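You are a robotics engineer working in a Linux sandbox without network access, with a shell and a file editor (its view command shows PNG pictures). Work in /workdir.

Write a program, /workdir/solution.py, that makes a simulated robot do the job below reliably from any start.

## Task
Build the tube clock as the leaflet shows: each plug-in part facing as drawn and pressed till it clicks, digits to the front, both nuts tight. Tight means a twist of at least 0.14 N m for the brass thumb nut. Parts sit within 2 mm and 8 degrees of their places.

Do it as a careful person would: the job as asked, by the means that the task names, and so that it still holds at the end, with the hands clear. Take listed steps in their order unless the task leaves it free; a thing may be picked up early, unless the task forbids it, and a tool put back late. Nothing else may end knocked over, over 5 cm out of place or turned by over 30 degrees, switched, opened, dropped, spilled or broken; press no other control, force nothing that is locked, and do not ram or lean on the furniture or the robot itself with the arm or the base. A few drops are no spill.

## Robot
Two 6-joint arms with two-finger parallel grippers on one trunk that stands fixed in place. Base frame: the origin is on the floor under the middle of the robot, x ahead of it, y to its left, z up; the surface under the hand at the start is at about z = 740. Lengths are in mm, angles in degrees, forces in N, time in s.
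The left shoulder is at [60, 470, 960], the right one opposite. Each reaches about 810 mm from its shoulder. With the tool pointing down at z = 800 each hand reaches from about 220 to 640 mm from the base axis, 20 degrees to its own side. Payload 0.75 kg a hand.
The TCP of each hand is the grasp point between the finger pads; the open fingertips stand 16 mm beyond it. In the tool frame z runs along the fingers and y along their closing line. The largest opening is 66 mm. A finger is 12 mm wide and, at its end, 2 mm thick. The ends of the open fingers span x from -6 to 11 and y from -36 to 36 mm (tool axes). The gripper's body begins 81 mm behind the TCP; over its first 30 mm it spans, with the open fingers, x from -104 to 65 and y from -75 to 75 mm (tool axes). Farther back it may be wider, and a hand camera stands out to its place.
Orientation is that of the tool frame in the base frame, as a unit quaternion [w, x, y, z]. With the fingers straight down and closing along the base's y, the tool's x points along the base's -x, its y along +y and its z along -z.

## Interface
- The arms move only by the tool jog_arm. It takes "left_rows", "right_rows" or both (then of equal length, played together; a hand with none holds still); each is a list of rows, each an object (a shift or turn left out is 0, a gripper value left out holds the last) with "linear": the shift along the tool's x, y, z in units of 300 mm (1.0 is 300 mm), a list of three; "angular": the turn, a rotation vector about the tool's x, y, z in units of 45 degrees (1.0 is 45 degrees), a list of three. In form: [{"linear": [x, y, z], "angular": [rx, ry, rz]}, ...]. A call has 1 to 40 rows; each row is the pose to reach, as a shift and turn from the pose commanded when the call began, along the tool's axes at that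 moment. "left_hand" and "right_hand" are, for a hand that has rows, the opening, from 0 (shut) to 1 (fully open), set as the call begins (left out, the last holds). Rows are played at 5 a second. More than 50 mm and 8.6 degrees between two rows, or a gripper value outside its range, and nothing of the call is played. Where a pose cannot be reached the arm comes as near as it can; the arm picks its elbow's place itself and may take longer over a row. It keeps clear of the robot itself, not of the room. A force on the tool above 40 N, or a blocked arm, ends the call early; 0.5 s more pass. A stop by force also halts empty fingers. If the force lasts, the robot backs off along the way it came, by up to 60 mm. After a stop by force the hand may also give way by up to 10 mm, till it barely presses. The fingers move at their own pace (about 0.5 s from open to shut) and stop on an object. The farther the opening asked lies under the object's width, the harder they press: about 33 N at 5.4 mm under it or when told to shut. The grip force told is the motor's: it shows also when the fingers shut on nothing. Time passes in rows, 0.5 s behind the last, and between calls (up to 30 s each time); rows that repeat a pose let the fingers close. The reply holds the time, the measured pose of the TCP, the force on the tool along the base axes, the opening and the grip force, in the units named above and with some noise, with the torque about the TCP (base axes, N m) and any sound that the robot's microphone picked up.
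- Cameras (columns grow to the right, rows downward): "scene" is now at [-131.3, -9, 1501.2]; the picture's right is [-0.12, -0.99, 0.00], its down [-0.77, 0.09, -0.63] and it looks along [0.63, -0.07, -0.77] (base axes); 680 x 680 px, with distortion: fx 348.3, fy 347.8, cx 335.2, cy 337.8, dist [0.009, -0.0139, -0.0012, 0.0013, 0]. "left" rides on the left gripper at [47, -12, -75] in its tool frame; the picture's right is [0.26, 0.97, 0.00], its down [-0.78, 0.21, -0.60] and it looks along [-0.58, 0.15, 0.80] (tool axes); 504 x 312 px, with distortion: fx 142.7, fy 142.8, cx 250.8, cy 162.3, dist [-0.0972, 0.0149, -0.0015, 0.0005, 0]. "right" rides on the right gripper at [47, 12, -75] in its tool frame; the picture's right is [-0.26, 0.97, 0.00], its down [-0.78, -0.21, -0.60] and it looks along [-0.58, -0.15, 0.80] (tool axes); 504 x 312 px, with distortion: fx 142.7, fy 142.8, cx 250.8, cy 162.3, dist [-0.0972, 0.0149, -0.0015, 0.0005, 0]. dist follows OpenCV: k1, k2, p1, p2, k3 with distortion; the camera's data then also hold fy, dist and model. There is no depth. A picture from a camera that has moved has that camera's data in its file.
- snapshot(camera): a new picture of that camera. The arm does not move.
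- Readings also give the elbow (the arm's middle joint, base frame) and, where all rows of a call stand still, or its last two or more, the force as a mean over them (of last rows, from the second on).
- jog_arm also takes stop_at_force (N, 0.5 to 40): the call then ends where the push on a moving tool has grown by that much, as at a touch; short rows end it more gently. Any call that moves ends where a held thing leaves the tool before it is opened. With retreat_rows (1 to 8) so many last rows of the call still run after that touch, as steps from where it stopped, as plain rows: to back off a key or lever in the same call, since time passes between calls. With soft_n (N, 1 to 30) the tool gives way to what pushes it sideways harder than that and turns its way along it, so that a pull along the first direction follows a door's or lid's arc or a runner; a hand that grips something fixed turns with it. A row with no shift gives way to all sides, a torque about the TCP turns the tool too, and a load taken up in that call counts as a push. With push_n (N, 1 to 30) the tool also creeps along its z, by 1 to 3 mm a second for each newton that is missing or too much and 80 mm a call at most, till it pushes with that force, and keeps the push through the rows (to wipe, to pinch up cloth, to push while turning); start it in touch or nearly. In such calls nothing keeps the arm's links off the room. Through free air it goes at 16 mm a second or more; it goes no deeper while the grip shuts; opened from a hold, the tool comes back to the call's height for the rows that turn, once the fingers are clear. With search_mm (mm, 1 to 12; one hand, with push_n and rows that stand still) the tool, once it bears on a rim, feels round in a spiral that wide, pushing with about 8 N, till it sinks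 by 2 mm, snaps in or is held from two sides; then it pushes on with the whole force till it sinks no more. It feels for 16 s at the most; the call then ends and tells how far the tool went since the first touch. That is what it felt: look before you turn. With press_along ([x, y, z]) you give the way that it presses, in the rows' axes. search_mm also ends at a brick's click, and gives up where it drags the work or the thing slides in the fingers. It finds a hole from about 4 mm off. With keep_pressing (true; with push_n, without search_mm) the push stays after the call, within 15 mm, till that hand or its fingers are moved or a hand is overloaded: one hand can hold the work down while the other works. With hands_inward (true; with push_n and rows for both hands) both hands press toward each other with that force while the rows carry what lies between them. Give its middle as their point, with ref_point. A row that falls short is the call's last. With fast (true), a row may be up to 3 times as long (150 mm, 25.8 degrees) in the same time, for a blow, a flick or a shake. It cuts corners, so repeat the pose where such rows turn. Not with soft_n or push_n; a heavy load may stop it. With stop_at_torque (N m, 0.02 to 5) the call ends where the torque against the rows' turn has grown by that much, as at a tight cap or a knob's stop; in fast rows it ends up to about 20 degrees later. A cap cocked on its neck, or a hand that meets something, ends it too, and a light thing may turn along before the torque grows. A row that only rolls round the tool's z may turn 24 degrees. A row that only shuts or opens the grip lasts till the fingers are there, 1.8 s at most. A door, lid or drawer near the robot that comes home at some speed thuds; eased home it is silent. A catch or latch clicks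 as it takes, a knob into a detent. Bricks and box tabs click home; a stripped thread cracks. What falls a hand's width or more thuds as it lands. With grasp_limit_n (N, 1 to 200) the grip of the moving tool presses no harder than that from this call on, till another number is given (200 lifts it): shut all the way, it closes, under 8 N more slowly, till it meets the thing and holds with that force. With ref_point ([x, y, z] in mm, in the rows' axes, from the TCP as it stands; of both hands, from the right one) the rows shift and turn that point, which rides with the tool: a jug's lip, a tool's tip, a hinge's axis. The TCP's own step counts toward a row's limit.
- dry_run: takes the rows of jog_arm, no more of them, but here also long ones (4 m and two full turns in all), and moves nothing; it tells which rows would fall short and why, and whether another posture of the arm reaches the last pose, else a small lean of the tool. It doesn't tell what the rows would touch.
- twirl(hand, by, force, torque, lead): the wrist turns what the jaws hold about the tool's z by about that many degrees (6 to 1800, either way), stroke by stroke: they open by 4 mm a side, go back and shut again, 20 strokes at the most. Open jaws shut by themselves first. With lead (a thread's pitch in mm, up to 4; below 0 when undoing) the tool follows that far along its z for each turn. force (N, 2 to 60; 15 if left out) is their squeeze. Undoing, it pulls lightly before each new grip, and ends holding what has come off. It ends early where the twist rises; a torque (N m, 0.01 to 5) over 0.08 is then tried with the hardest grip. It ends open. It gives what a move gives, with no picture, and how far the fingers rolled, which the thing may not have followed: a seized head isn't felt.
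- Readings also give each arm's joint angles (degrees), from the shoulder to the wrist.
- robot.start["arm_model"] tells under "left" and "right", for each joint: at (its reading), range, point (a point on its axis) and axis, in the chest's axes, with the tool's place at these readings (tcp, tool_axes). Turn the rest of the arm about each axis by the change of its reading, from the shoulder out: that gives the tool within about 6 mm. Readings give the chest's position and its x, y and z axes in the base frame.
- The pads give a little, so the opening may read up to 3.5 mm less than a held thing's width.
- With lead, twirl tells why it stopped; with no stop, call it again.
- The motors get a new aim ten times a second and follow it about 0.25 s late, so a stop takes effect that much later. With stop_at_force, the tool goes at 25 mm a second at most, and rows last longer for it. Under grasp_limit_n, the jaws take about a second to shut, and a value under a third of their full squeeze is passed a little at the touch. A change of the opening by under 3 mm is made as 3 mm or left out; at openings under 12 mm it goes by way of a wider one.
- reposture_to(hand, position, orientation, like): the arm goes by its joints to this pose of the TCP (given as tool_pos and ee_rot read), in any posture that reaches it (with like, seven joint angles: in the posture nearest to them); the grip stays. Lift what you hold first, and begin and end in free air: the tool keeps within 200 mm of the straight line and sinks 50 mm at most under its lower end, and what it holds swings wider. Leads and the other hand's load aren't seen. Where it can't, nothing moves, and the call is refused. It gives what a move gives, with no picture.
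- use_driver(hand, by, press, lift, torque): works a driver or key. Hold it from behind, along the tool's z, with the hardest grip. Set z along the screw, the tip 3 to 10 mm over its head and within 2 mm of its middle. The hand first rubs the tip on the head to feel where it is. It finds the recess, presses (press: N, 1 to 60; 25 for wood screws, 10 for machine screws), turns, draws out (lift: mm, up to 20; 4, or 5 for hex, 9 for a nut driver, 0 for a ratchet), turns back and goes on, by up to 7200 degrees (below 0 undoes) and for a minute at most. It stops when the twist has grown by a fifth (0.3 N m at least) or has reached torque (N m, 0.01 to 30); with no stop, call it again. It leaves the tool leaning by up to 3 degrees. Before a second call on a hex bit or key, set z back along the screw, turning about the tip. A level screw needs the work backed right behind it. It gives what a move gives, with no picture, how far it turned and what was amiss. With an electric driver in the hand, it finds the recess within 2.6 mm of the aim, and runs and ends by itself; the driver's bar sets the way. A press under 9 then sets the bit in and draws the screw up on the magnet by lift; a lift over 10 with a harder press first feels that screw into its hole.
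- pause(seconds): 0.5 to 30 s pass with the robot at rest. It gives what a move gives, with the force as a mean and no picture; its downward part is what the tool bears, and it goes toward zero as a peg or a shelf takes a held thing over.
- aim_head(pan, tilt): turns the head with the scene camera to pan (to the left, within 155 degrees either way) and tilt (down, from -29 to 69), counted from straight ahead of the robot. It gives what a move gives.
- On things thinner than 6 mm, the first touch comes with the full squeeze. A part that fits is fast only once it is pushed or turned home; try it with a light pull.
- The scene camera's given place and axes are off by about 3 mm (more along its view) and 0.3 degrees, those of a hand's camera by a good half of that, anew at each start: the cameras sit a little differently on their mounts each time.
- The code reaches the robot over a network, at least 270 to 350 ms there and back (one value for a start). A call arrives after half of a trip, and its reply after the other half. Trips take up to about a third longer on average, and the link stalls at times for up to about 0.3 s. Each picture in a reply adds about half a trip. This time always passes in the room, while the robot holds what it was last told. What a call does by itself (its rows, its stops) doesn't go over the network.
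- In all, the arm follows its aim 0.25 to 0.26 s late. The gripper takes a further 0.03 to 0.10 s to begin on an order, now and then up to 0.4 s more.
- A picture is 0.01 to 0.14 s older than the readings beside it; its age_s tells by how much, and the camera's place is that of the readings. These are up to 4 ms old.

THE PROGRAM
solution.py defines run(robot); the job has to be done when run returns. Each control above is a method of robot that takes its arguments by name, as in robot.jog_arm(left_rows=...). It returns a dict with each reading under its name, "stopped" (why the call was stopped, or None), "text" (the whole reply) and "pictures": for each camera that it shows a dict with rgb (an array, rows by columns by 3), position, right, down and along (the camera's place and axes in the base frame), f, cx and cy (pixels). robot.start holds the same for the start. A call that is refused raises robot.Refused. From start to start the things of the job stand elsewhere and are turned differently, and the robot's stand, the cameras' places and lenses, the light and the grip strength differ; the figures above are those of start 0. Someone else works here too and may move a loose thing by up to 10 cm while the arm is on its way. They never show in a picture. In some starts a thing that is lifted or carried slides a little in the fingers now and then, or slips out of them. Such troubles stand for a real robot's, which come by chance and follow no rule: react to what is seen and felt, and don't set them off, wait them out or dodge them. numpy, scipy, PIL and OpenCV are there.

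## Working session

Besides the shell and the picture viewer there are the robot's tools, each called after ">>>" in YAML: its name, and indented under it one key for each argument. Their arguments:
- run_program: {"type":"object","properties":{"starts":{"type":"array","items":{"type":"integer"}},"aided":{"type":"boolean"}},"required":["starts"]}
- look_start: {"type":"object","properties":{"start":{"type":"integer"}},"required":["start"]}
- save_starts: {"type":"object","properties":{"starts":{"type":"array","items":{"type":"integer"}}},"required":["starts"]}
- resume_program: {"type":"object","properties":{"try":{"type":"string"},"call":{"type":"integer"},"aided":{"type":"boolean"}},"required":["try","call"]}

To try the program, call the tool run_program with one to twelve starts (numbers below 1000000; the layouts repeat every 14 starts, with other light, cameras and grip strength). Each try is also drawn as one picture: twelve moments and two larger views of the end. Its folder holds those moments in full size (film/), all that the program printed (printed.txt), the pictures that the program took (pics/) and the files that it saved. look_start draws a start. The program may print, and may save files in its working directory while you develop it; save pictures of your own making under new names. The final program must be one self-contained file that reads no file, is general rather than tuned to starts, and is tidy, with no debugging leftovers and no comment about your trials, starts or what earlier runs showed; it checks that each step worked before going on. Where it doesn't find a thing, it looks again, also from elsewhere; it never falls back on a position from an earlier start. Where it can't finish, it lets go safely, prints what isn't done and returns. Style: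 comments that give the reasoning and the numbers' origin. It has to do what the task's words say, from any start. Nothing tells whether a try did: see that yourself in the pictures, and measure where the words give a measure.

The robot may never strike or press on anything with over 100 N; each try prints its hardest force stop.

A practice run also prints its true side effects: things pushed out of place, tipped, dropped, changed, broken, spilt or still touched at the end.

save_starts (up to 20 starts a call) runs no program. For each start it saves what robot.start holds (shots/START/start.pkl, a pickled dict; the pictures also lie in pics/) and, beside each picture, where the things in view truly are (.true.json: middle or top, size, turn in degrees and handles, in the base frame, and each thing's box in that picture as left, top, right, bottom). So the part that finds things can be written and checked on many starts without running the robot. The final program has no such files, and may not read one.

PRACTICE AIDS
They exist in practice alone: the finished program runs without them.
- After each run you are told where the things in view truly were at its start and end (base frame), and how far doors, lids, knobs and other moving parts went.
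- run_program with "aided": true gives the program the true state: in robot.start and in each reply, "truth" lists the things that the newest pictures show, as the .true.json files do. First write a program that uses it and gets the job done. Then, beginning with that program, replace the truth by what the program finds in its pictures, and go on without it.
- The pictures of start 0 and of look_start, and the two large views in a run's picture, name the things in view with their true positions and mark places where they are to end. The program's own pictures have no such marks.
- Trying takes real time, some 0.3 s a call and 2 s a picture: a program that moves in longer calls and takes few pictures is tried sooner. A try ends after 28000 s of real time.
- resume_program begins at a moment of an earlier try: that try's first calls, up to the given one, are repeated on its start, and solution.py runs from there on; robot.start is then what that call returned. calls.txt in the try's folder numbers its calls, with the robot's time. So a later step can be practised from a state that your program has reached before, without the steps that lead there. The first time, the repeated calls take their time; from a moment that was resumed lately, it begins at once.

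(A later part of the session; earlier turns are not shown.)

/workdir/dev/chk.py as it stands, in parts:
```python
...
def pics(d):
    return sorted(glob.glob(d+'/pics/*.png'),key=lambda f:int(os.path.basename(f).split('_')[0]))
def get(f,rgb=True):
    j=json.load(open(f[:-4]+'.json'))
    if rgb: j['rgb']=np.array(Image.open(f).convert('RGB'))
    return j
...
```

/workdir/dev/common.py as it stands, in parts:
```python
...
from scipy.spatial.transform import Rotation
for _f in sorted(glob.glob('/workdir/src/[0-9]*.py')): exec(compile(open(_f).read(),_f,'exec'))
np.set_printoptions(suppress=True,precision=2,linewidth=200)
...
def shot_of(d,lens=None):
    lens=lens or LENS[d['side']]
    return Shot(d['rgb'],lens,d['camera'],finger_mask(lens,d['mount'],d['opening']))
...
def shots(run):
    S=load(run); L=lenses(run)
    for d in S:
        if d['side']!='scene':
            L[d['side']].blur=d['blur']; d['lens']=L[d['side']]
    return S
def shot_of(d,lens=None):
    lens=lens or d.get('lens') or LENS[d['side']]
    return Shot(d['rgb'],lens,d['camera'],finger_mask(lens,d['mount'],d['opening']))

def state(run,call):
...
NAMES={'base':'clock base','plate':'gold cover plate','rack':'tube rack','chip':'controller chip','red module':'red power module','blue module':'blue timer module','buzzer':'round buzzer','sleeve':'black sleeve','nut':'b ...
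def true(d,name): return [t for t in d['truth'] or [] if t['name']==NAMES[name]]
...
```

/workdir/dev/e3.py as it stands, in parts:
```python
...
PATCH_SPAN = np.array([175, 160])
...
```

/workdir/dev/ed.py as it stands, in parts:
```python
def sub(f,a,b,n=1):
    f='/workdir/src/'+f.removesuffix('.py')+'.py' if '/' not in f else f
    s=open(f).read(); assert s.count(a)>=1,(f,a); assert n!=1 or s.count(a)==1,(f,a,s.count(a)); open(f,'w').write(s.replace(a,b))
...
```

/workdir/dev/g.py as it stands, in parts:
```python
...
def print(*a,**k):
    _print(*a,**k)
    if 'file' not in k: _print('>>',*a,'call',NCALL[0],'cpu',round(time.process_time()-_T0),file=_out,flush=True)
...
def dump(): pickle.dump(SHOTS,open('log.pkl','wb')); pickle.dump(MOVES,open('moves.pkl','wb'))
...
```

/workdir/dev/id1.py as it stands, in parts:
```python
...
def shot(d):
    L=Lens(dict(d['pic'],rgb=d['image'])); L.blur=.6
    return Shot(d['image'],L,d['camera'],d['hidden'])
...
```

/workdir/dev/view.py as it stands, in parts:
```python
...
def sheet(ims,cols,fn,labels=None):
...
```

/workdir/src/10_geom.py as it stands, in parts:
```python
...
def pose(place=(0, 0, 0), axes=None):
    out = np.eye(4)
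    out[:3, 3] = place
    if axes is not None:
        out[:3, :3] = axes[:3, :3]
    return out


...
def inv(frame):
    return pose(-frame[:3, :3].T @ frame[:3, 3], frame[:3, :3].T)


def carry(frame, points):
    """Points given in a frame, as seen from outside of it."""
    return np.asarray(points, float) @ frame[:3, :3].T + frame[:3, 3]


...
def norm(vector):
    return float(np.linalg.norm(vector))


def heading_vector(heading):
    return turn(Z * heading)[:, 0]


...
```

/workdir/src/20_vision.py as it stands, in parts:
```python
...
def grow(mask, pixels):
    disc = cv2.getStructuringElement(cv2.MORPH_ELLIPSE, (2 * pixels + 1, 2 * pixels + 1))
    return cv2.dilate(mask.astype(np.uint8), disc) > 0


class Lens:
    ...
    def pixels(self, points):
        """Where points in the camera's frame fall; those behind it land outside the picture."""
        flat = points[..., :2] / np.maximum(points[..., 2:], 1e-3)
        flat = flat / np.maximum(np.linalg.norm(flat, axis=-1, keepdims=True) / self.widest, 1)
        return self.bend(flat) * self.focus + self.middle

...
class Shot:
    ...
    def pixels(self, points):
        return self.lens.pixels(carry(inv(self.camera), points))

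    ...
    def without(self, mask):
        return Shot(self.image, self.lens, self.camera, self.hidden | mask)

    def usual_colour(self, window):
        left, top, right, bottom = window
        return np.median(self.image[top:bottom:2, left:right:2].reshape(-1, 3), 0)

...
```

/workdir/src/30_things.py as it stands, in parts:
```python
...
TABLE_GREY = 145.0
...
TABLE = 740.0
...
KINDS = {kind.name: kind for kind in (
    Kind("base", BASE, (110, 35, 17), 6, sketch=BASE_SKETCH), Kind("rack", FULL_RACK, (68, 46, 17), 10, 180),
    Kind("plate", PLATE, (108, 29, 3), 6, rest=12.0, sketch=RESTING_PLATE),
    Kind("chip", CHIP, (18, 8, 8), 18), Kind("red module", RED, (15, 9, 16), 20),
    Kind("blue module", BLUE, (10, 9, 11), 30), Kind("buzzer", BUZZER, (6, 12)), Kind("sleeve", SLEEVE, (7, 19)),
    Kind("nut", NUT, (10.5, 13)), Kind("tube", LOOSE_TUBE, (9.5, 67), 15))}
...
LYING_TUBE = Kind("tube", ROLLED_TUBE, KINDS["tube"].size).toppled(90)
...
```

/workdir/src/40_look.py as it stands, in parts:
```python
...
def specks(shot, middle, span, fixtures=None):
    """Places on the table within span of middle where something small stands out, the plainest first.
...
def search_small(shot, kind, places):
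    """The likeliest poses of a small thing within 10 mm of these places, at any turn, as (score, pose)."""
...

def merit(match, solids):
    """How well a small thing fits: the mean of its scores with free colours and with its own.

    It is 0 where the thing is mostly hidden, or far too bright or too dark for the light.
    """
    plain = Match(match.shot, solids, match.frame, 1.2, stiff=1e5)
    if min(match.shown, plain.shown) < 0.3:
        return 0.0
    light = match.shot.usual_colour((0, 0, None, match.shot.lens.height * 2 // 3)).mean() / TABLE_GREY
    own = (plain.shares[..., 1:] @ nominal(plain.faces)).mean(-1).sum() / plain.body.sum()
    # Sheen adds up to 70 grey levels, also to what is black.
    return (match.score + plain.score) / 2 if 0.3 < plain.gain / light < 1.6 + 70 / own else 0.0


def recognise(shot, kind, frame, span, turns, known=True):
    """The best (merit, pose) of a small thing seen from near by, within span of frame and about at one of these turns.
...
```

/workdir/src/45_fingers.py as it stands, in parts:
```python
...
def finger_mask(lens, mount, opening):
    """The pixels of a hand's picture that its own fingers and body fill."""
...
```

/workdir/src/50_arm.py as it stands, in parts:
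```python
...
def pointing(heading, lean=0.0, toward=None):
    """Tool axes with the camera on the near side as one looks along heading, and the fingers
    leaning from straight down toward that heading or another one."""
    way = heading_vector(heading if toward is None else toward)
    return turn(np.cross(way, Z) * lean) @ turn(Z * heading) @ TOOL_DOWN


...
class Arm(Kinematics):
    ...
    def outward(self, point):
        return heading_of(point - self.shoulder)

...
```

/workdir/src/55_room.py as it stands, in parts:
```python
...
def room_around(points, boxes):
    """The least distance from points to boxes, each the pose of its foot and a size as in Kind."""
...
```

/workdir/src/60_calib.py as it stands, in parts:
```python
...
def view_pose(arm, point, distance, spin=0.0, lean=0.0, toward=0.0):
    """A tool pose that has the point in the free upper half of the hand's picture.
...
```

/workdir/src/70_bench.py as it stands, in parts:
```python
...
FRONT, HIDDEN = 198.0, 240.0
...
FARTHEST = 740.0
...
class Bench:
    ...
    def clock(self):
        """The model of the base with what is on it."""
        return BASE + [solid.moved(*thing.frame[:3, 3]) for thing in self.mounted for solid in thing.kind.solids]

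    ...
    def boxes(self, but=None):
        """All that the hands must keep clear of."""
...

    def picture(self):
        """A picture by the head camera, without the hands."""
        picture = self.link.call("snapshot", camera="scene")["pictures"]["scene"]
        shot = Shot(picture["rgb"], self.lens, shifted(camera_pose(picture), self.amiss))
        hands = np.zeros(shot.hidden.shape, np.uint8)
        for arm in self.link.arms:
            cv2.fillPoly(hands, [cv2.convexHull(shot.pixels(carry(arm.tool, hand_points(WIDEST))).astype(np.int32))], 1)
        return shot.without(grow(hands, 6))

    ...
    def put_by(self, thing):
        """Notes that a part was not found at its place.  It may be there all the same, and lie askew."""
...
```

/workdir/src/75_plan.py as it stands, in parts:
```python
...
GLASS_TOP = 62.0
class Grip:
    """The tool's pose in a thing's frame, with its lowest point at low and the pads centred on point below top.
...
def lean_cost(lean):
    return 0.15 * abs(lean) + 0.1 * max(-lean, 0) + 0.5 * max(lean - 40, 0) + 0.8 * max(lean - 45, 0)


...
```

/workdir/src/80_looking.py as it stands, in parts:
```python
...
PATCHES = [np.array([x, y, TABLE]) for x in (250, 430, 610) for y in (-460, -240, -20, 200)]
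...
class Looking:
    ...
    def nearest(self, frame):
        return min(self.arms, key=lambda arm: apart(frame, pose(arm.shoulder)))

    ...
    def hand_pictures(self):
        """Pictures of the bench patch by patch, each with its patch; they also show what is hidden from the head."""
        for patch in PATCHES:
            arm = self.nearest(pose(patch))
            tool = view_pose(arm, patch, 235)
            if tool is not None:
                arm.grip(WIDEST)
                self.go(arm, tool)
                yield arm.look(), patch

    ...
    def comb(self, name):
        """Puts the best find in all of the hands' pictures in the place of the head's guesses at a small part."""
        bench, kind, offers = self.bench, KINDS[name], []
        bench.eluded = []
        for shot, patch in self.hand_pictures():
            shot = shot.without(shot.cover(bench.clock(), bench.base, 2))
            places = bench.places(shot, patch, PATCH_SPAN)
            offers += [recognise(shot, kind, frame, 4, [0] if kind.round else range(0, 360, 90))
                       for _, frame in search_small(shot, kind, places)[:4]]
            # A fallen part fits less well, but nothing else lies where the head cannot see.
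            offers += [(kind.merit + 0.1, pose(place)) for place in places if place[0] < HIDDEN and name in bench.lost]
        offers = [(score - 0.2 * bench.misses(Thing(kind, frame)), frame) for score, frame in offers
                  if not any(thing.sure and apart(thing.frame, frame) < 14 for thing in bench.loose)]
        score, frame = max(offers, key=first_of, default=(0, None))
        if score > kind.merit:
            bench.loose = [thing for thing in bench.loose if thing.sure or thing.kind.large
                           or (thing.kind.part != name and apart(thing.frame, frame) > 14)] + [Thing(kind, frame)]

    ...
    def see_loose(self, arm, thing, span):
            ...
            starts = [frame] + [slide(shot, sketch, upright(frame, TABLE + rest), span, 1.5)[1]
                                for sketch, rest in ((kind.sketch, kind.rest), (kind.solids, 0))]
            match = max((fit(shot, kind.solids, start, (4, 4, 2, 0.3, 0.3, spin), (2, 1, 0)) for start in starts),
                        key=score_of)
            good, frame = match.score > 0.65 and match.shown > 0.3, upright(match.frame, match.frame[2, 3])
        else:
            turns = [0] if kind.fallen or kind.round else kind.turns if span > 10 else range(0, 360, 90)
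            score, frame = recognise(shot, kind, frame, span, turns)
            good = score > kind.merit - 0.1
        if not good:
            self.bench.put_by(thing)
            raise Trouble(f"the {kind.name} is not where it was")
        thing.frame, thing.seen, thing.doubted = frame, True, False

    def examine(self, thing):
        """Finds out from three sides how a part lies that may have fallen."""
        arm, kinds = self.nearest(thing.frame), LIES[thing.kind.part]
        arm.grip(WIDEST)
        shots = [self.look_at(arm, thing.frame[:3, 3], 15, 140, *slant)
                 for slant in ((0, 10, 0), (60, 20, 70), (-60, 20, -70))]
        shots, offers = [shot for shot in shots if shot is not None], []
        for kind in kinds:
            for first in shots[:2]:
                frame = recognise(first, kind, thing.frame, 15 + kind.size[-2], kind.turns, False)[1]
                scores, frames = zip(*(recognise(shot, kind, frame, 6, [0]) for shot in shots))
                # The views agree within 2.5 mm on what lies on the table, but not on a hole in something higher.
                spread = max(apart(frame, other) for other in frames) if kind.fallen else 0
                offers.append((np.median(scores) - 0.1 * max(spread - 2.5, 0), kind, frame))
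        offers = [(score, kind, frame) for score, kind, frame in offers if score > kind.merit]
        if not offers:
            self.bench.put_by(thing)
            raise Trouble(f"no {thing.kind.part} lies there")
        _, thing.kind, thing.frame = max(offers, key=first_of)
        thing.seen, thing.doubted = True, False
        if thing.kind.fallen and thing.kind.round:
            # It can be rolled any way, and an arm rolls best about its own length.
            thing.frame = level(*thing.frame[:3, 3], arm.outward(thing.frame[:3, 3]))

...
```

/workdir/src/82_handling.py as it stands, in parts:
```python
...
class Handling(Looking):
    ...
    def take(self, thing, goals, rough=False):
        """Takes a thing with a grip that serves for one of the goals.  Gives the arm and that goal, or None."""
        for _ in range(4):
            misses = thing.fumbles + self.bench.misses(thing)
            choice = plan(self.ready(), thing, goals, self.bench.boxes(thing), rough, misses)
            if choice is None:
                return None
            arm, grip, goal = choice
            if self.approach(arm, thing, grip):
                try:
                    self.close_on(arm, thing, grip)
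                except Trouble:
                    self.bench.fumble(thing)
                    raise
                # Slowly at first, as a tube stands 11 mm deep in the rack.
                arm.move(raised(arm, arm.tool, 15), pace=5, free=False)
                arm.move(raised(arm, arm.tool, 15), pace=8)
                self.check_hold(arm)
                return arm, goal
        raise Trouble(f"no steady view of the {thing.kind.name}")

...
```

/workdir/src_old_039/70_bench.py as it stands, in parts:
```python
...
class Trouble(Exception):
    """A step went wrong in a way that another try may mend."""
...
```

>>> resume_program:
  try: "069_start62"
  call: 46
  aided: true

```text
start 62: the program ran to its end; ended at 129 s after 7 calls; force stops 0; side effects: tc chip is still touched; picture: runs/070_start62/film.png
truly, at the start (base frame, mm): clock base middle [513.0, 69.0, 764.0], turned -96.0 degrees; gold cover plate middle [632.0, 96.0, 753.0], turned -96.0 degrees; black sleeve middle [415.0, -185.0, 749.0], turned 15.0 degrees; black sleeve middle [362.0, -196.0, 749.0], turned -161.0 degrees; controller chip middle [353.0, 21.0, 744.0], turned 77.0 degrees; red power module middle [514.0, -91.0, 748.0], turned 116.0 degrees; blue timer module middle [438.0, -74.0, 746.0], turned -103.0 degrees; round buzzer middle [390.0, -40.0, 746.0], turned 162.0 degrees; brass thumb nut middle [571.0, -205.0, 746.0], turned -110.0 degrees; brass thumb nut middle [654.0, -165.0, 746.0], turned -142.0 degrees; digit tube middle [462.0, 353.0, 778.0], turned -99.0 degrees; digit tube middle [448.0, 309.0, 778.0], turned -121.0 degrees; digit tube middle [435.0, 265.0, 778.0], turned -82.0 degrees; digit tube middle [511.0, 338.0, 778.0],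 turned -112.0 degrees; digit tube middle [498.0, 294.0, 778.0], turned -95.0 degrees; digit tube middle [485.0, 250.0, 778.0], turned -135.0 degrees
truly, at the end (base frame, mm): clock base middle [513.0, 69.0, 764.0], turned -96.0 degrees; gold cover plate middle [632.0, 96.0, 753.0], turned -96.0 degrees; black sleeve middle [415.0, -185.0, 749.0], turned 15.0 degrees; black sleeve middle [362.0, -196.0, 749.0], turned -161.0 degrees; controller chip middle [423.0, 88.0, 796.0], turned 62.0 degrees; red power module middle [514.0, -91.0, 748.0], turned 116.0 degrees; blue timer module middle [438.0, -74.0, 746.0], turned -103.0 degrees; round buzzer middle [390.0, -40.0, 746.0], turned 162.0 degrees; brass thumb nut middle [571.0, -205.0, 746.0], turned -110.0 degrees; brass thumb nut middle [654.0, -165.0, 746.0], turned -142.0 degrees; digit tube middle [462.0, 353.0, 778.0], turned -99.0 degrees; digit tube middle [448.0, 309.0, 778.0], turned -121.0 degrees; digit tube middle [435.0, 265.0, 778.0], turned -82.0 degrees; digit tube middle [511.0, 338.0, 778.0], turned -112.0 degrees; digit tube middle [498.0, 294.0, 778.0], turned -95.0 degrees; digit tube middle [485.0, 250.0, 778.0], turned -135.0 degrees
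[418.9, 69.2, 811.1] 49.0 0.1 [2.9, -3.6, -0.7] None [([420.0, 80.0, 797.0], 62.0, 1)]
[418.7, 69.4, 811.0] 49.0 0.0 [3.3, -3.6, -0.7] None [([419.0, 80.0, 797.0], 62.0, 1)]
[417.7, 70.1, 809.3] 65.9 0.0 [3.9, -3.5, -1.3] None [([423.0, 88.0, 795.0], 62.0, 2)]
[417.6, 70.3, 809.5] 65.9 0.0 [2.6, -2.8, -1.0] None [([423.0, 88.0, 795.0], 62.0, 2)]
```

```bash
cd /workdir/dev; export OMP_NUM_THREADS=1; python - <<'E'
from chk import *
F=[f for f in pics('/workdir/runs/070_start62') if 'left' in f]
F=['/workdir/runs/069_start62/pics/048_left.png']+F[-3:]
sheet([up(get(f)['rgb'][80:180,180:330],5) for f in F],2,'/workdir/v/a.png',[os.path.basename(f) for f in F])
E
sed -n '1,/^def room_cost/p' ../src/75_plan.py; grep -h "plan chip.* w 3[0-9]" ../runs/06[0-6]*/out.txt ../runs/05*/out.txt | wc -l;  grep -l "took chip open 3" ../runs/*/out.txt | tr '\n' ' '
```

```text
# ----------------------------------------------------------------------------
# Choosing a grip: one that an arm can reach and has room for, both where the
# thing lies and where it is to go.  The costs only rank the grips: 1 stands for
# 7 degrees of lean, 3 degrees nearer a joint's end or 0.7 mm less room.
# ----------------------------------------------------------------------------

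# The outline of a finger's pad, from 35 mm up round the tip and back.
PAD = np.vstack([np.linspace(a, b, 40) for a, b in (((-14.6, 0, -18), (-2, 0, 16)), ((-2, 0, 16), (10, 0, 16)),
                                                    ((10, 0, 16), (17, 0, -18)))])
# The middle of the fingertips.
TIP = np.array([4.0, 0.0, 16.0])
# Leaning to the camera's side, the hand clears the table up to 50 degrees; the other way its long side dips early.
LEANS = (0, 5, 10, 15, 20, 25, 30, 35, 40, 45, 50, -5, -10, -15, -20)
ALL_ROUND = np.arange(0, 360, 15)
# How high above a part's foot the fingertips end.  A module sinks 2 mm into its socket before it needs a push, and
# its board ends at 7 mm: held at 3 mm it has 4 mm in the pads.
TIP_HEIGHTS = {"chip": 3.0, "red module": 3.2, "blue module": 3.2, "buzzer": 4.8, "sleeve": 8.0, "nut": 2.5,
               "tube": 45.0}
# These lie so deep in the pads that a millimetre of height does not matter.
DEEP_GRIPS = ("sleeve", "tube", "plate")
# Above this a tube is too narrow to touch the pads.
GLASS_TOP = 62.0


class Grip:
    """The tool's pose in a thing's frame, with its lowest point at low and the pads centred on point below top.

    The fingers open by gape more than width.  They end up width apart, or down to narrowest if the thing may turn
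    between them.  pivot is the middle of what they hold.
    """

    def __init__(self, point, axes, low, top, width=0.0, gape=0.0, cost=0.0, narrowest=None):
        pad = PAD @ axes.T
        lift = low - pad[:, 2].min()
        touching = pad[pad[:, 2] + lift < top]
        self.tool = pose((*(point - (touching.min(0) + touching.max(0))[:2] / 2), lift), axes)
        self.pivot = np.array([*point, (max(low, 0) + top) / 2])
        self.width, self.narrowest, self.opening, self.cost = width, narrowest or width, min(width + gape, WIDEST), cost


def plate_grips(plate):
    """The fingers go into two holes and take the web between them; a finger fits a hole up to 34 degrees of lean.

    The bars of the plate's rest lie under its outer holes.  From behind and without a lean, the camera sees little
    of the base past the plate.
    """
    low, rolls = (0.3, [0]) if plate.on_table else (-4, (0, 7, -7, 14, -14, 20, -20))
    return [Grip((x, RING_Y), turn(Y * roll) @ pointing(heading, lean), low, 3, width, 18,
                 0.003 * x * x + 0.15 * abs(lean) + 0.03 * roll ** 2 + 0.5 * max(10 - lean, 0) * (heading == 270))
            for x, width in ((0, 5), (30.5, 14), (-30.5, 14)) for heading in (90, 270)
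            for lean in (0, 8, 15, 20, 25, 30, 34, -8, -15) for roll in rolls]


def rough_grips(thing, gape):
    """Grips that only serve to bring a part nearer.

    A light part turns square to the pads when they meet it askew, or else it is held by its corners.  Held off its
    middle, it can be got from close beside something else.
    """
    size = thing.kind.size
    if len(size) == 2:
        sides = [(heading, 2 * size[0], 0) for heading in ALL_ROUND]
    else:
        sides = [(90 * k + askew, 2 * np.abs(heading_vector(90 * k + askew)) @ (size[1], size[0], 0), askew)
                 for k in range(4) for askew in (0, 8, -8, 15, -15, 25, -25, 35, -35, 45)]
    low = TIP_HEIGHTS["tube"] if thing.kind.name == "tube" else 2.5
    # A lying tube is so long that it is only taken square, and it may be taken by either end.
    long = thing.kind is LYING_TUBE
    return [Grip(heading_vector(heading)[:2] * aside * (24 if long else 3.5), pointing(heading, lean), low,
                 min(size[-1], GLASS_TOP), width, gape, lean_cost(lean) + 0.3 * abs(askew) + 10 * abs(aside),
                 2 * min(size[:-1]) if askew else None)
            for heading, width, askew in sides if width < 50 and not (askew and long) for lean in LEANS
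            for aside in ((0, 1, -1) if abs(lean) <= 10 else [0])]


def lean_cost(lean):
    return 0.15 * abs(lean) + 0.1 * max(-lean, 0) + 0.5 * max(lean - 40, 0) + 0.8 * max(lean - 45, 0)


def grips(thing, rough):
    """The ways to hold a thing."""
    kind = thing.kind
    # On the base the rings leave no room for a wide opening.
    gape = 8 if thing.perched else 14
    if kind.name == "base":
        # The base is wider than the hand opens.  The notch between its two middle rings is near its centre.
        return [Grip((0, RING_Y), pointing(heading, lean), BOARD + 3, RING_TOP, 19, 15, 0.5 * abs(lean))
                for heading in (0, 180) for lean in LEANS if abs(lean) <= 20]
    if kind.name == "plate":
        return plate_grips(thing)
    if rough:
        return rough_grips(thing, gape)
    if kind.fallen:
        return [rolling_grip(kind, lean) for lean in (45, 40, 35, 30)]
    # A part that has to be pressed home gets less lean, as the push would swing it between the pads.
    return [Grip((0, 0), pointing(heading, lean), TIP_HEIGHTS[kind.name], min(kind.size[-1], GLASS_TOP),
                 2 * kind.size[-2], gape, lean_cost(lean))
            for heading in (ALL_ROUND if len(kind.size) == 2 else (0, 180))
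            for lean in LEANS if lean <= (15 if kind.name in PLUGS else 25)]


def rolling_grip(kind, lean):
    """A grip that leans along y, to roll a fallen part by leaning back.  The tips stay 2 mm inside its far side."""
    grip = Grip((0, 0), pointing(90, lean), 2.5, kind.size[-1], 2 * kind.size[0], 14)
    grip.tool[1, 3] -= max(carry(grip.tool, PAD)[:, 1].max() + 2 - kind.size[-2], 0)
    return grip


def rolled(kind, angle):
    """The pose in which a fallen part stands on the edge of its far side."""
    axes, half = turn(-X * angle), np.array([0, kind.size[-2], kind.size[-1] / 2])
    return pose(Z * (np.abs(axes[2]) @ half), axes) @ pose(-Z * half[2])


def reach_cost(arm, tool, lift=0.0):
    """Counts against a pose near the end of a joint's range, where the arm is stretched and least exact."""
    joints = arm.solve(tool)
    if joints is None or (lift and arm.leeway(shifted(tool, Z * lift)) < 0):
        return np.inf
    leeway = np.minimum(joints - LOWEST, HIGHEST - joints).min()
    return np.inf if leeway < 0 else 0.3 * max(14 - leeway, 0) + 0.01 * abs(joints[5])


def room_cost(tool, opening, boxes, least=1.5):
4
../runs/032_start6/out.txt ../runs/033_start6/out.txt ../runs/043_start20/out.txt ../runs/049_start23/out.txt ../runs/055_start34/out.txt ../runs/055_start41/out.txt ../runs/057_start41/out.txt ../runs/066_start55/out.txt ../runs/069_start62/out.txt 
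```

View /workdir/v/a.png

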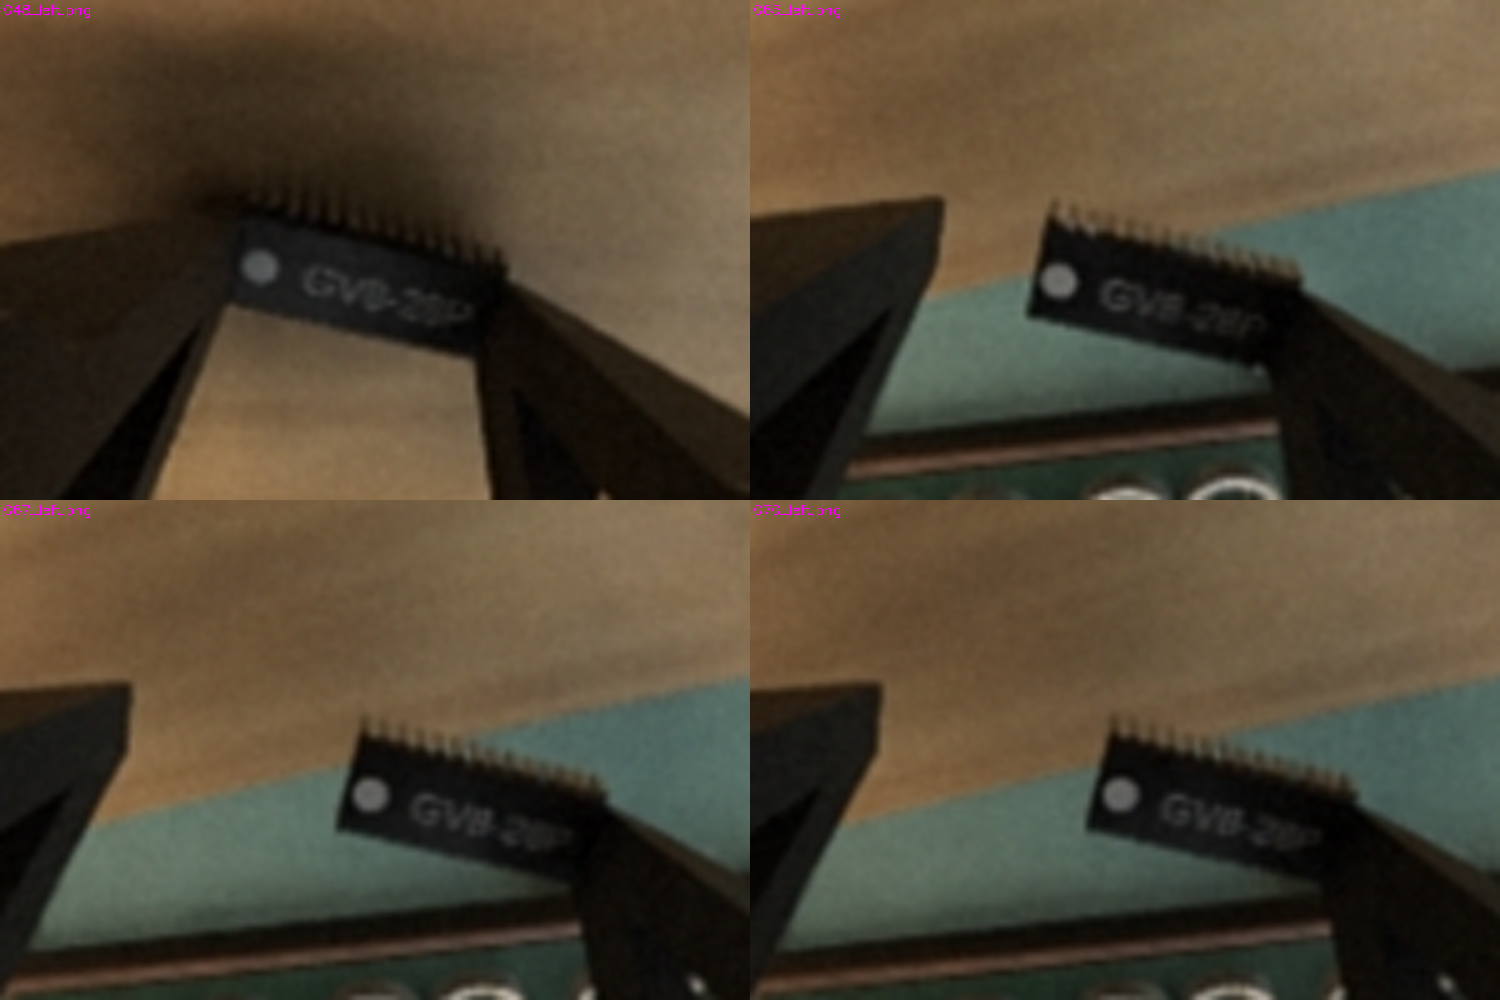

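```bash
cd /workdir/dev; export OMP_NUM_THREADS=1; cat > c3.py <<'E'
from common import *
S=shots('069_start59'); ims=[S[k]['rgb'] for k in (23,24,26,33)]
S=shots('069_start48'); ims+=[S[k]['rgb'] for k in (30,31)]
sheet(ims,3,'/workdir/v/a.png',list('abcdef'))
job=state('069_start48',129)
G=np.array([(x,y,TABLE+6) for x in range(200,731,10) for y in range(-560,301,10)],float)
def cover(P,dist,zero,lean=0):
    best=np.zeros(len(G)); none=0
    for p in P:
        arm=job.nearest(pose(p)); out=arm.outward(p)
        T=view_pose(arm,p,dist,-out*zero,lean,-out)
        if T is None: none+=1; continue
        cam=T@arm.mount; m=grow(finger_mask(arm.lens,arm.mount,66),8); at=carry(inv(cam),G); px=arm.lens.pixels(at).round().astype(int)
        ok=(px[:,0]>12)&(px[:,0]<492)&(px[:,1]>12)&(px[:,1]<300)&(np.abs(G-p)[:,:2]<PATCH_SPAN).all(1); ok[ok]=~m[px[ok,1],px[ok,0]]
        best=np.maximum(best,ok*143/np.linalg.norm(at,axis=1))
    s=G[:,0]<250
    return none,[round(float(v),3) for v in ((best>0).mean(),(best>.45).mean(),(best[s]>0).mean(),(best[s]>.45).mean())],best
for xs,ys in (((250,430,610),(-460,-240,-20,200)),((270,460,650),(-460,-240,-20,200)),((280,470,660),(-460,-240,-20,200)),((300,480,660),(-460,-240,-20,200))):
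  for zero in (0,1):
    for lean in (0,-10):
      P=[np.array([x,y,TABLE]) for x in xs for y in ys]; r=cover(P,235,zero,lean); print(xs,zero,lean,r[:2])
E
python c3.py
```

```text
(250, 430, 610) 0 0 (0, [0.961, 0.958, 0.894, 0.894])
(250, 430, 610) 0 -10 (0, [0.96, 0.958, 0.901, 0.901])
(250, 430, 610) 1 0 (0, [0.928, 0.925, 1.0, 1.0])
(250, 430, 610) 1 -10 (0, [0.925, 0.922, 1.0, 1.0])
(270, 460, 650) 0 0 (0, [0.965, 0.964, 0.88, 0.88])
(270, 460, 650) 0 -10 (0, [0.967, 0.966, 0.906, 0.906])
(270, 460, 650) 1 0 (0, [0.943, 0.941, 0.977, 0.977])
(270, 460, 650) 1 -10 (0, [0.94, 0.937, 0.984, 0.984])
(280, 470, 660) 0 0 (0, [0.961, 0.96, 0.848, 0.848])
(280, 470, 660) 0 -10 (0, [0.964, 0.962, 0.88, 0.88])
(280, 470, 660) 1 0 (0, [0.944, 0.943, 0.92, 0.92])
(280, 470, 660) 1 -10 (0, [0.941, 0.939, 0.936, 0.936])
(300, 480, 660) 0 0 (0, [0.952, 0.951, 0.708, 0.708])
(300, 480, 660) 0 -10 (0, [0.957, 0.956, 0.745, 0.745])
(300, 480, 660) 1 0 (0, [0.936, 0.934, 0.71, 0.71])
(300, 480, 660) 1 -10 (0, [0.937, 0.936, 0.756, 0.756])
```

View /workdir/v/a.png

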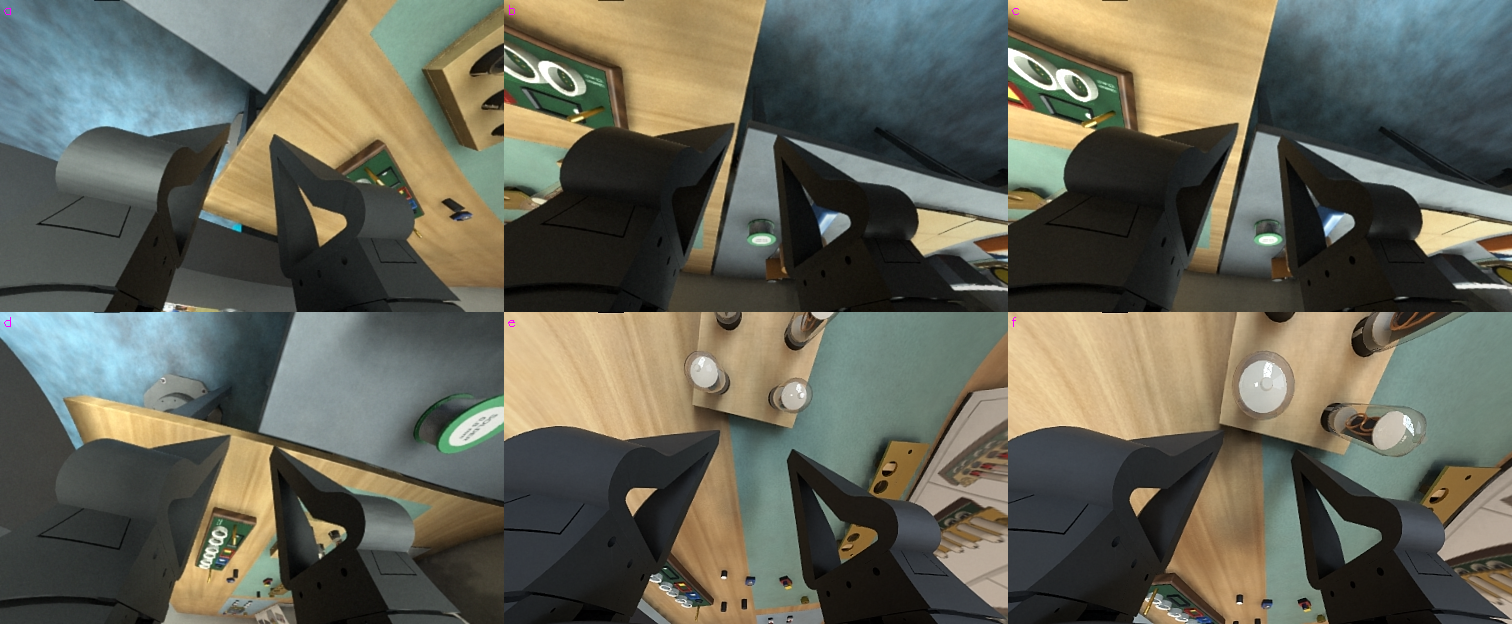

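```bash
cd /workdir/dev; export OMP_NUM_THREADS=1; cat > p10.py <<'E'
from ed import *
S='/workdir/src/'
sub(S+'75_plan.py','''    long = thing.kind is LYING_TUBE
    return [Grip(heading_vector(heading)[:2] * aside * (24 if long else 3.5), pointing(heading, lean), low,
                 min(size[-1], GLASS_TOP), width, gape, lean_cost(lean) + 0.3 * abs(askew) + 10 * abs(aside),
                 2 * min(size[:-1]) if askew else None)
''','''    long = thing.kind is LYING_TUBE
    # A fingertip can catch between the chip's two rows of pins and lift it, so its ends are a last resort.
    ends = 30 * (thing.kind.name == "chip")
    return [Grip(heading_vector(heading)[:2] * aside * (24 if long else 3.5), pointing(heading, lean), low,
                 min(size[-1], GLASS_TOP), width, gape,
                 lean_cost(lean) + 0.3 * abs(askew) + 10 * abs(aside) + ends * (45 < heading % 180 < 135),
                 2 * min(size[:-1]) if askew else None)
''')
sub(S+'40_look.py','''def merit(match, solids):
''','''def light_in(shot):
    """How bright the light is, by the upper two thirds of a hand's picture without the dark deck."""
    rows = slice(0, shot.lens.height * 2 // 3, 4)
    flat, camera = shot.lens.flat[rows, ::4], shot.camera
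    rays = flat @ camera[:3, :2].T + camera[:3, 2]
    ahead = rays[..., 0] * (camera[2, 3] - TABLE) > rays[..., 2] * (camera[0, 3] - FRONT)
    return np.median(shot.image[rows, ::4][ahead], 0).mean() / TABLE_GREY


def merit(match, solids):
''')
sub(S+'40_look.py','''    light = match.shot.usual_colour((0, 0, None, match.shot.lens.height * 2 // 3)).mean() / TABLE_GREY
''','')
sub(S+'40_look.py','plain.gain / light <','plain.gain / light_in(match.shot) <')
sub(S+'70_bench.py','''    def picture(self):
''','''    def vacant(self, frame):
        """Whether a small part could lie there.  A hole or a shaded corner of a large thing can pass for one."""
        return room_around(carry(frame, [5 * Z]), [box for box in self.boxes() if box[1][0] > 50]) > 0

    def picture(self):
''')
sub(S+'80_looking.py','''            tool = view_pose(arm, patch, 235)
''','''            # Square to the deck, the fingers hide nothing of the strip along it.
            tool = view_pose(arm, patch, 235, -arm.outward(patch) if patch[0] < 300 else 0)
''')
sub(S+'80_looking.py','''                  if not any(thing.sure and''','''                  if bench.vacant(frame) and not any(thing.sure and''')
sub(S+'80_looking.py','''            good = score > kind.merit - 0.1
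''','''            good = score > kind.merit - 0.1 and self.bench.vacant(frame)
''')
sub(S+'80_looking.py','''for score, kind, frame in offers if score > kind.merit]
''','''for score, kind, frame in offers
                  if score > kind.merit and self.bench.vacant(frame)]
''')
sub(S+'82_handling.py','''        raise Trouble(f"no steady view of''','''        self.bench.put_by(thing)
        raise Trouble(f"no steady view of''')
E
python p10.py; grep -n "^TABLE\|^FRONT\|Kind(\"\|KINDS = " ../src/*.py | cut -c1-170; sed -n '/^class Kind/,/^LIES/p' ../src/30_things.py
cat > c4.py <<'E'
from common import *
import time
SW=[('069_start86',147,40),('069_start65',102,28),('069_start53',113,33),('069_start48',129,33),('069_start55',139,35),('069_start65',231,67)]
out=[]
for run,call,lo in SW[int(sys.argv[1])::2]:
    S=shots(run); job=state(run,call); b=job.bench
    T={}
    for d in S[:lo+12]:
        for n in NAMES:
            if true(d,n) and (n not in ('nut','sleeve') or len(true(d,n))==2): T[n]=[np.array(t['centre'][:2]) for t in true(d,n)]
    for name in ('chip','red module','blue module','buzzer','sleeve','nut'):
        kind=KINDS[name]; offers=[]; t0=time.time()
        for k,patch in enumerate(PATCHES):
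            sh=shot_of(S[lo+k]); sh=sh.without(sh.cover(b.clock(),b.base,2))
            places=[p for p in specks(sh,patch,PATCH_SPAN) if p[0]>FRONT and p[1]<300 and min(norm((p-a.shoulder)[:2]) for a in job.arms)<FARTHEST][:45]
            for sc,f in search_small(sh,kind,places)[:4]:
                m,g=recognise(sh,kind,f,4,[0] if kind.round else range(0,360,90))
                what=[n for n in T for p in T[n] if norm(p-g[:2,3])<12]
                offers.append((m,sc,g,lo+k,b.vacant(g),what))
        out.append((run,name,offers))
        print(run[-2:],name[:4],'%.0fs'%(time.time()-t0),' | '.join('%.2f %.2f %s%s'%(m,sc,'OK' if name in what else what[0][:4] if what else g[:2,3].round(),'' if v else ' X') for m,sc,g,k,v,what in sorted(offers,key=first_of,reverse=True)[:6]),flush=True)
pickle.dump(out,open(f'comb{sys.argv[1]}.pkl','wb'))
E
(python c4.py 0 > o1.txt 2>&1 &  python c4.py 1 > o2.txt 2>&1; wait); cat o1.txt o2.txt
```

```text
../src/30_things.py:20:TABLE_GREY = 145.0
../src/30_things.py:23:TABLE = 740.0
../src/30_things.py:112:            return Kind("upturned " + self.name, solids, self.size, 360 / len(self.turns), part=self.name)
../src/30_things.py:113:        return Kind("fallen " + self.name, solids, (length, width, 2 * height), 20, part=self.name)
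../src/30_things.py:116:KINDS = {kind.name: kind for kind in (
../src/30_things.py:117:    Kind("base", BASE, (110, 35, 17), 6, sketch=BASE_SKETCH), Kind("rack", FULL_RACK, (68, 46, 17), 10, 180),
../src/30_things.py:118:    Kind("plate", PLATE, (108, 29, 3), 6, rest=12.0, sketch=RESTING_PLATE),
../src/30_things.py:119:    Kind("chip", CHIP, (18, 8, 8), 18), Kind("red module", RED, (15, 9, 16), 20),
../src/30_things.py:120:    Kind("blue module", BLUE, (10, 9, 11), 30), Kind("buzzer", BUZZER, (6, 12)), Kind("sleeve", SLEEVE, (7, 19)),
../src/30_things.py:121:    Kind("nut", NUT, (10.5, 13)), Kind("tube", LOOSE_TUBE, (9.5, 67), 15))}
../src/30_things.py:127:LYING_TUBE = Kind("tube", ROLLED_TUBE, KINDS["tube"].size).toppled(90)
../src/70_bench.py:12:FRONT, HIDDEN = 198.0, 240.0
class Kind:
    """A kind of thing.  size is (half length, half width, height) or (radius, height).

    It looks the same after a turn by period and lies rest above the table.  It is sought at turns step apart, which
    is as much as moves its corners by about 5 mm, or 10 mm for a large thing.  A fallen kind names the part that it is.
    """

    def __init__(self, name, solids, size, step=360, period=360, rest=0.0, sketch=None, part=None):
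        self.name, self.solids, self.size, self.rest = name, solids, size, rest
        self.part, self.fallen = part or name, part is not None
        self.turns, self.sketch = np.arange(0, period, step), sketch or solids
        self.large, self.round = size[0] > 30, step == 360
        # The points of its foot that must meet their places, and the model of what shows of it in a hand or rack.
        self.feet = np.array([(side * STUD_X, STUD_Y, 0) for side in (1, -1)] if self.large else [(0, 0, 0)])
        self.visible = TUBE if name == "tube" else solids
        # The merit that a close view of it has at the least; a nut's shiny rim fits its model less well.
        self.merit = 0.35 if name == "fallen nut" else 0.55

    def toppled(self, roll, spin=0):
        """The part rolled over about x, as a kind of its own.  On its side, its top points along -y."""
        axes = turn(X * roll) @ turn(Z * spin)
        length, width, height = np.abs(axes) @ (self.size[0], self.size[-2], self.size[-1] / 2)
        solids = [solid.placed(pose(Z * height, axes) @ pose(-Z * self.size[-1] / 2)) for solid in self.solids]
        if roll == 180:
            return Kind("upturned " + self.name, solids, self.size, 360 / len(self.turns), part=self.name)
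        return Kind("fallen " + self.name, solids, (length, width, 2 * height), 20, part=self.name)


KINDS = {kind.name: kind for kind in (
    Kind("base", BASE, (110, 35, 17), 6, sketch=BASE_SKETCH), Kind("rack", FULL_RACK, (68, 46, 17), 10, 180),
    Kind("plate", PLATE, (108, 29, 3), 6, rest=12.0, sketch=RESTING_PLATE),
    Kind("chip", CHIP, (18, 8, 8), 18), Kind("red module", RED, (15, 9, 16), 20),
    Kind("blue module", BLUE, (10, 9, 11), 30), Kind("buzzer", BUZZER, (6, 12)), Kind("sleeve", SLEEVE, (7, 19)),
    Kind("nut", NUT, (10.5, 13)), Kind("tube", LOOSE_TUBE, (9.5, 67), 15))}
# The ways in which each small part can come to rest.  A sleeve is the same at both ends.
LIES = {name: [KINDS[name]] + [KINDS[name].toppled(*lie) for lie in lies] for name, lies in (
86 chip 40s 0.84 0.27 [508. 254.] | 0.83 0.49 OK | 0.83 0.54 [ 760. -593.] | 0.81 0.49 [540. 307.] X | 0.78 0.62 [ 507. -553.] | 0.76 0.52 [581. 115.]
86 red  32s 0.92 0.87 OK | 0.91 0.88 OK | 0.90 0.82 OK | 0.84 0.50 [541. 307.] X | 0.75 0.41 [ 511. -550.] | 0.74 0.40 [621.  99.] X
86 blue 24s 0.84 0.66 [ 511. -598.] | 0.83 0.32 red  | 0.81 0.29 [615.  92.] X | 0.78 0.33 tube X | 0.75 0.23 tube X | 0.74 0.13 [589. 126.]
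86 buzz 5s 0.93 0.83 OK | 0.85 0.56 [ 680. -215.] | 0.84 0.78 tube X | 0.81 0.69 [ 505. -595.] | 0.80 0.73 [ 549. -540.] | 0.79 0.51 [606.  68.] X
86 slee 5s 0.98 0.93 OK | 0.97 0.97 OK | 0.96 0.99 OK | 0.91 0.57 [ 503. -593.] | 0.88 0.26 [518. 259.] | 0.87 0.83 tube X
86 nut 6s 0.94 0.74 OK | 0.92 0.88 OK | 0.91 0.79 OK | 0.87 0.88 OK | 0.87 0.73 tube X | 0.77 0.63 [ 759. -540.]
53 chip 30s 0.92 0.86 OK | 0.91 0.65 OK | 0.85 0.75 [ 505. -551.] | 0.84 0.80 [ 537. -281.] | 0.84 0.67 [264.   5.] | 0.83 0.60 [264.  26.]
53 red  34s 0.90 0.76 OK | 0.79 0.27 [ 508. -291.] | 0.78 0.54 [507. 276.] X | 0.72 0.56 [ 517. -551.] | 0.70 0.26 [ 292. -153.] | 0.70 0.53 [436. 234.] X
53 blue 25s 0.94 0.84 OK | 0.85 0.45 [ 478. -537.] | 0.79 0.60 [ 510. -284.] | 0.78 0.52 tube X | 0.74 0.75 slee | 0.74 0.59 [ 513. -548.]
53 buzz 5s 0.98 0.94 OK | 0.82 0.71 [ 550. -568.] | 0.82 0.60 blue | 0.80 0.69 [ 550. -540.] | 0.76 0.54 [517. 283.] | 0.76 0.54 [ 539. -281.]
53 slee 7s 0.98 0.97 OK | 0.97 0.96 OK | 0.97 0.93 OK | 0.97 0.91 OK | 0.84 0.62 [ 550. -540.] | 0.83 0.65 [ 549. -567.]
53 nut 7s 0.95 0.82 OK | 0.88 0.72 OK | 0.78 0.65 [ 761. -541.] | 0.75 0.64 tube X | 0.73 0.59 tube X | 0.72 0.67 chip
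55 chip 33s 0.84 0.52 [ 510. -551.] | 0.77 0.53 [ 767. -592.] | 0.75 0.57 [685. 308.] X | 0.70 0.58 [267.  -9.] | 0.68 0.51 [ 773. -542.] | 0.66 0.60 [665. 259.] X
55 red  32s 0.93 0.87 OK | 0.75 0.53 [663. 260.] X | 0.75 0.46 [685. 307.] X | 0.68 0.36 [ 518. -550.] | 0.67 0.35 blue | 0.66 0.47 [577.  62.] X
55 blue 21s 0.93 0.81 OK | 0.93 0.79 OK | 0.81 0.31 [572.  67.] X | 0.78 0.66 [ 556. -573.] | 0.77 0.69 [662. 259.] X | 0.72 0.48 red 
55 buzz 5s 0.86 0.81 blue | 0.84 0.55 [450. 142.] | 0.83 0.73 [567.  69.] X | 0.80 0.65 [675. 303.] X | 0.75 0.53 tube X | 0.72 0.60 tube X
55 slee 5s 0.98 0.95 OK | 0.97 0.93 OK | 0.81 0.26 [566.  71.] X | 0.80 0.63 [ 553. -540.] | 0.79 0.53 [ 555. -567.] | 0.75 0.54 [ 773. -539.]
55 nut 7s 0.96 0.92 OK | 0.94 0.81 OK | 0.92 0.65 OK | 0.89 0.64 OK | 0.88 0.74 OK | 0.78 0.66 [608. -61.]
65 chip 36s 0.84 0.76 [423. 271.] X | 0.83 0.62 [266.  32.] | 0.77 -0.30 [ 743. -177.] | 0.76 0.57 [267.   5.] | 0.75 0.64 [ 792. -525.] | 0.73 0.36 OK
65 red  33s 0.94 0.82 OK | 0.82 0.66 tube X | 0.82 0.65 [420. 270.] X | 0.74 0.51 tube X | 0.73 0.60 tube X | 0.67 -0.42 [ 734. -170.]
65 blue 20s 0.96 0.75 OK | 0.85 0.46 [413. 268.] X | 0.82 0.24 [589.  91.] X | 0.77 0.53 [396. 163.] X | 0.76 0.41 [391. 217.] X | 0.76 0.19 [588. 110.] X
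65 buzz 5s 0.98 0.91 OK | 0.97 0.92 OK | 0.94 0.77 tube X | 0.88 0.74 [586.  93.] X | 0.80 0.44 [386. 242.] X | 0.80 0.57 tube X
65 slee 5s 0.98 0.95 OK | 0.98 0.96 OK | 0.97 0.94 OK | 0.79 0.22 [582.  94.] X | 0.76 0.58 tube X | 0.75 0.33 [562. -44.]
65 nut 7s 0.98 0.43 OK | 0.97 0.92 OK | 0.96 0.88 OK | 0.80 0.53 tube X | 0.79 0.50 tube X | 0.76 0.49 [569. -46.]
48 chip 35s 0.88 0.61 [ 275. -162.] | 0.81 0.69 OK | 0.79 0.72 [245.  14.] | 0.78 0.48 [ 683. -401.] | 0.77 0.70 slee | 0.74 0.48 [ 760. -553.]
48 red  32s 0.94 0.88 OK | 0.93 0.89 OK | 0.90 0.75 OK | 0.74 0.58 slee | 0.69 0.61 [ 768. -545.] | 0.64 0.59 slee
48 blue 23s 0.95 0.82 OK | 0.82 0.54 red  | 0.79 0.70 [ 512. -598.] | 0.79 0.61 slee | 0.75 0.28 [605.  -6.] | 0.72 0.41 [ 763. -544.]
48 buzz 6s 0.98 0.85 OK | 0.96 0.69 slee | 0.91 0.92 OK | 0.85 0.50 red  | 0.85 0.71 blue | 0.83 0.70 slee
48 slee 6s 0.98 0.95 OK | 0.98 0.94 OK | 0.98 -0.30 OK | 0.98 0.96 OK | 0.97 0.94 OK | 0.88 0.47 [ 504. -594.]
48 nut 9s 0.97 0.41 OK | 0.96 -0.05 slee | 0.95 0.83 OK | 0.94 0.89 OK | 0.93 0.75 OK | 0.80 0.66 [ 761. -543.]
65 chip 33s 0.88 0.79 [422. 270.] X | 0.82 0.66 [267.  55.] | 0.78 -0.13 [ 744. -177.] | 0.75 -0.39 [ 743. -177.] | 0.72 0.62 [391. 167.] X | 0.72 0.51 [267.  10.]
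65 red  33s 0.94 0.83 OK | 0.84 0.65 [420. 269.] X | 0.81 0.64 tube X | 0.67 0.57 [384. 256.] X | 0.63 0.20 [575.  41.] X | 0.59 0.32 [590. 112.] X
65 blue 23s 0.96 0.75 OK | 0.88 0.51 [412. 267.] X | 0.80 0.12 [588.  91.] X | 0.77 0.55 [396. 162.] X | 0.76 0.23 [588. 109.] X | 0.75 0.16 plat X
65 buzz 6s 0.98 0.94 OK | 0.97 0.94 OK | 0.93 0.74 tube X | 0.88 0.75 [586.  92.] X | 0.83 0.57 [393. 153.] X | 0.82 0.71 plat X
65 slee 6s 0.98 0.93 OK | 0.98 0.96 OK | 0.96 0.93 OK | 0.91 0.76 tube X | 0.78 0.67 tube X | 0.77 -0.19 [ 479. -448.]
65 nut 7s 0.98 0.46 OK | 0.97 0.93 OK | 0.95 0.87 OK | 0.89 0.75 tube X | 0.81 0.52 tube X | 0.81 0.58 tube X
```

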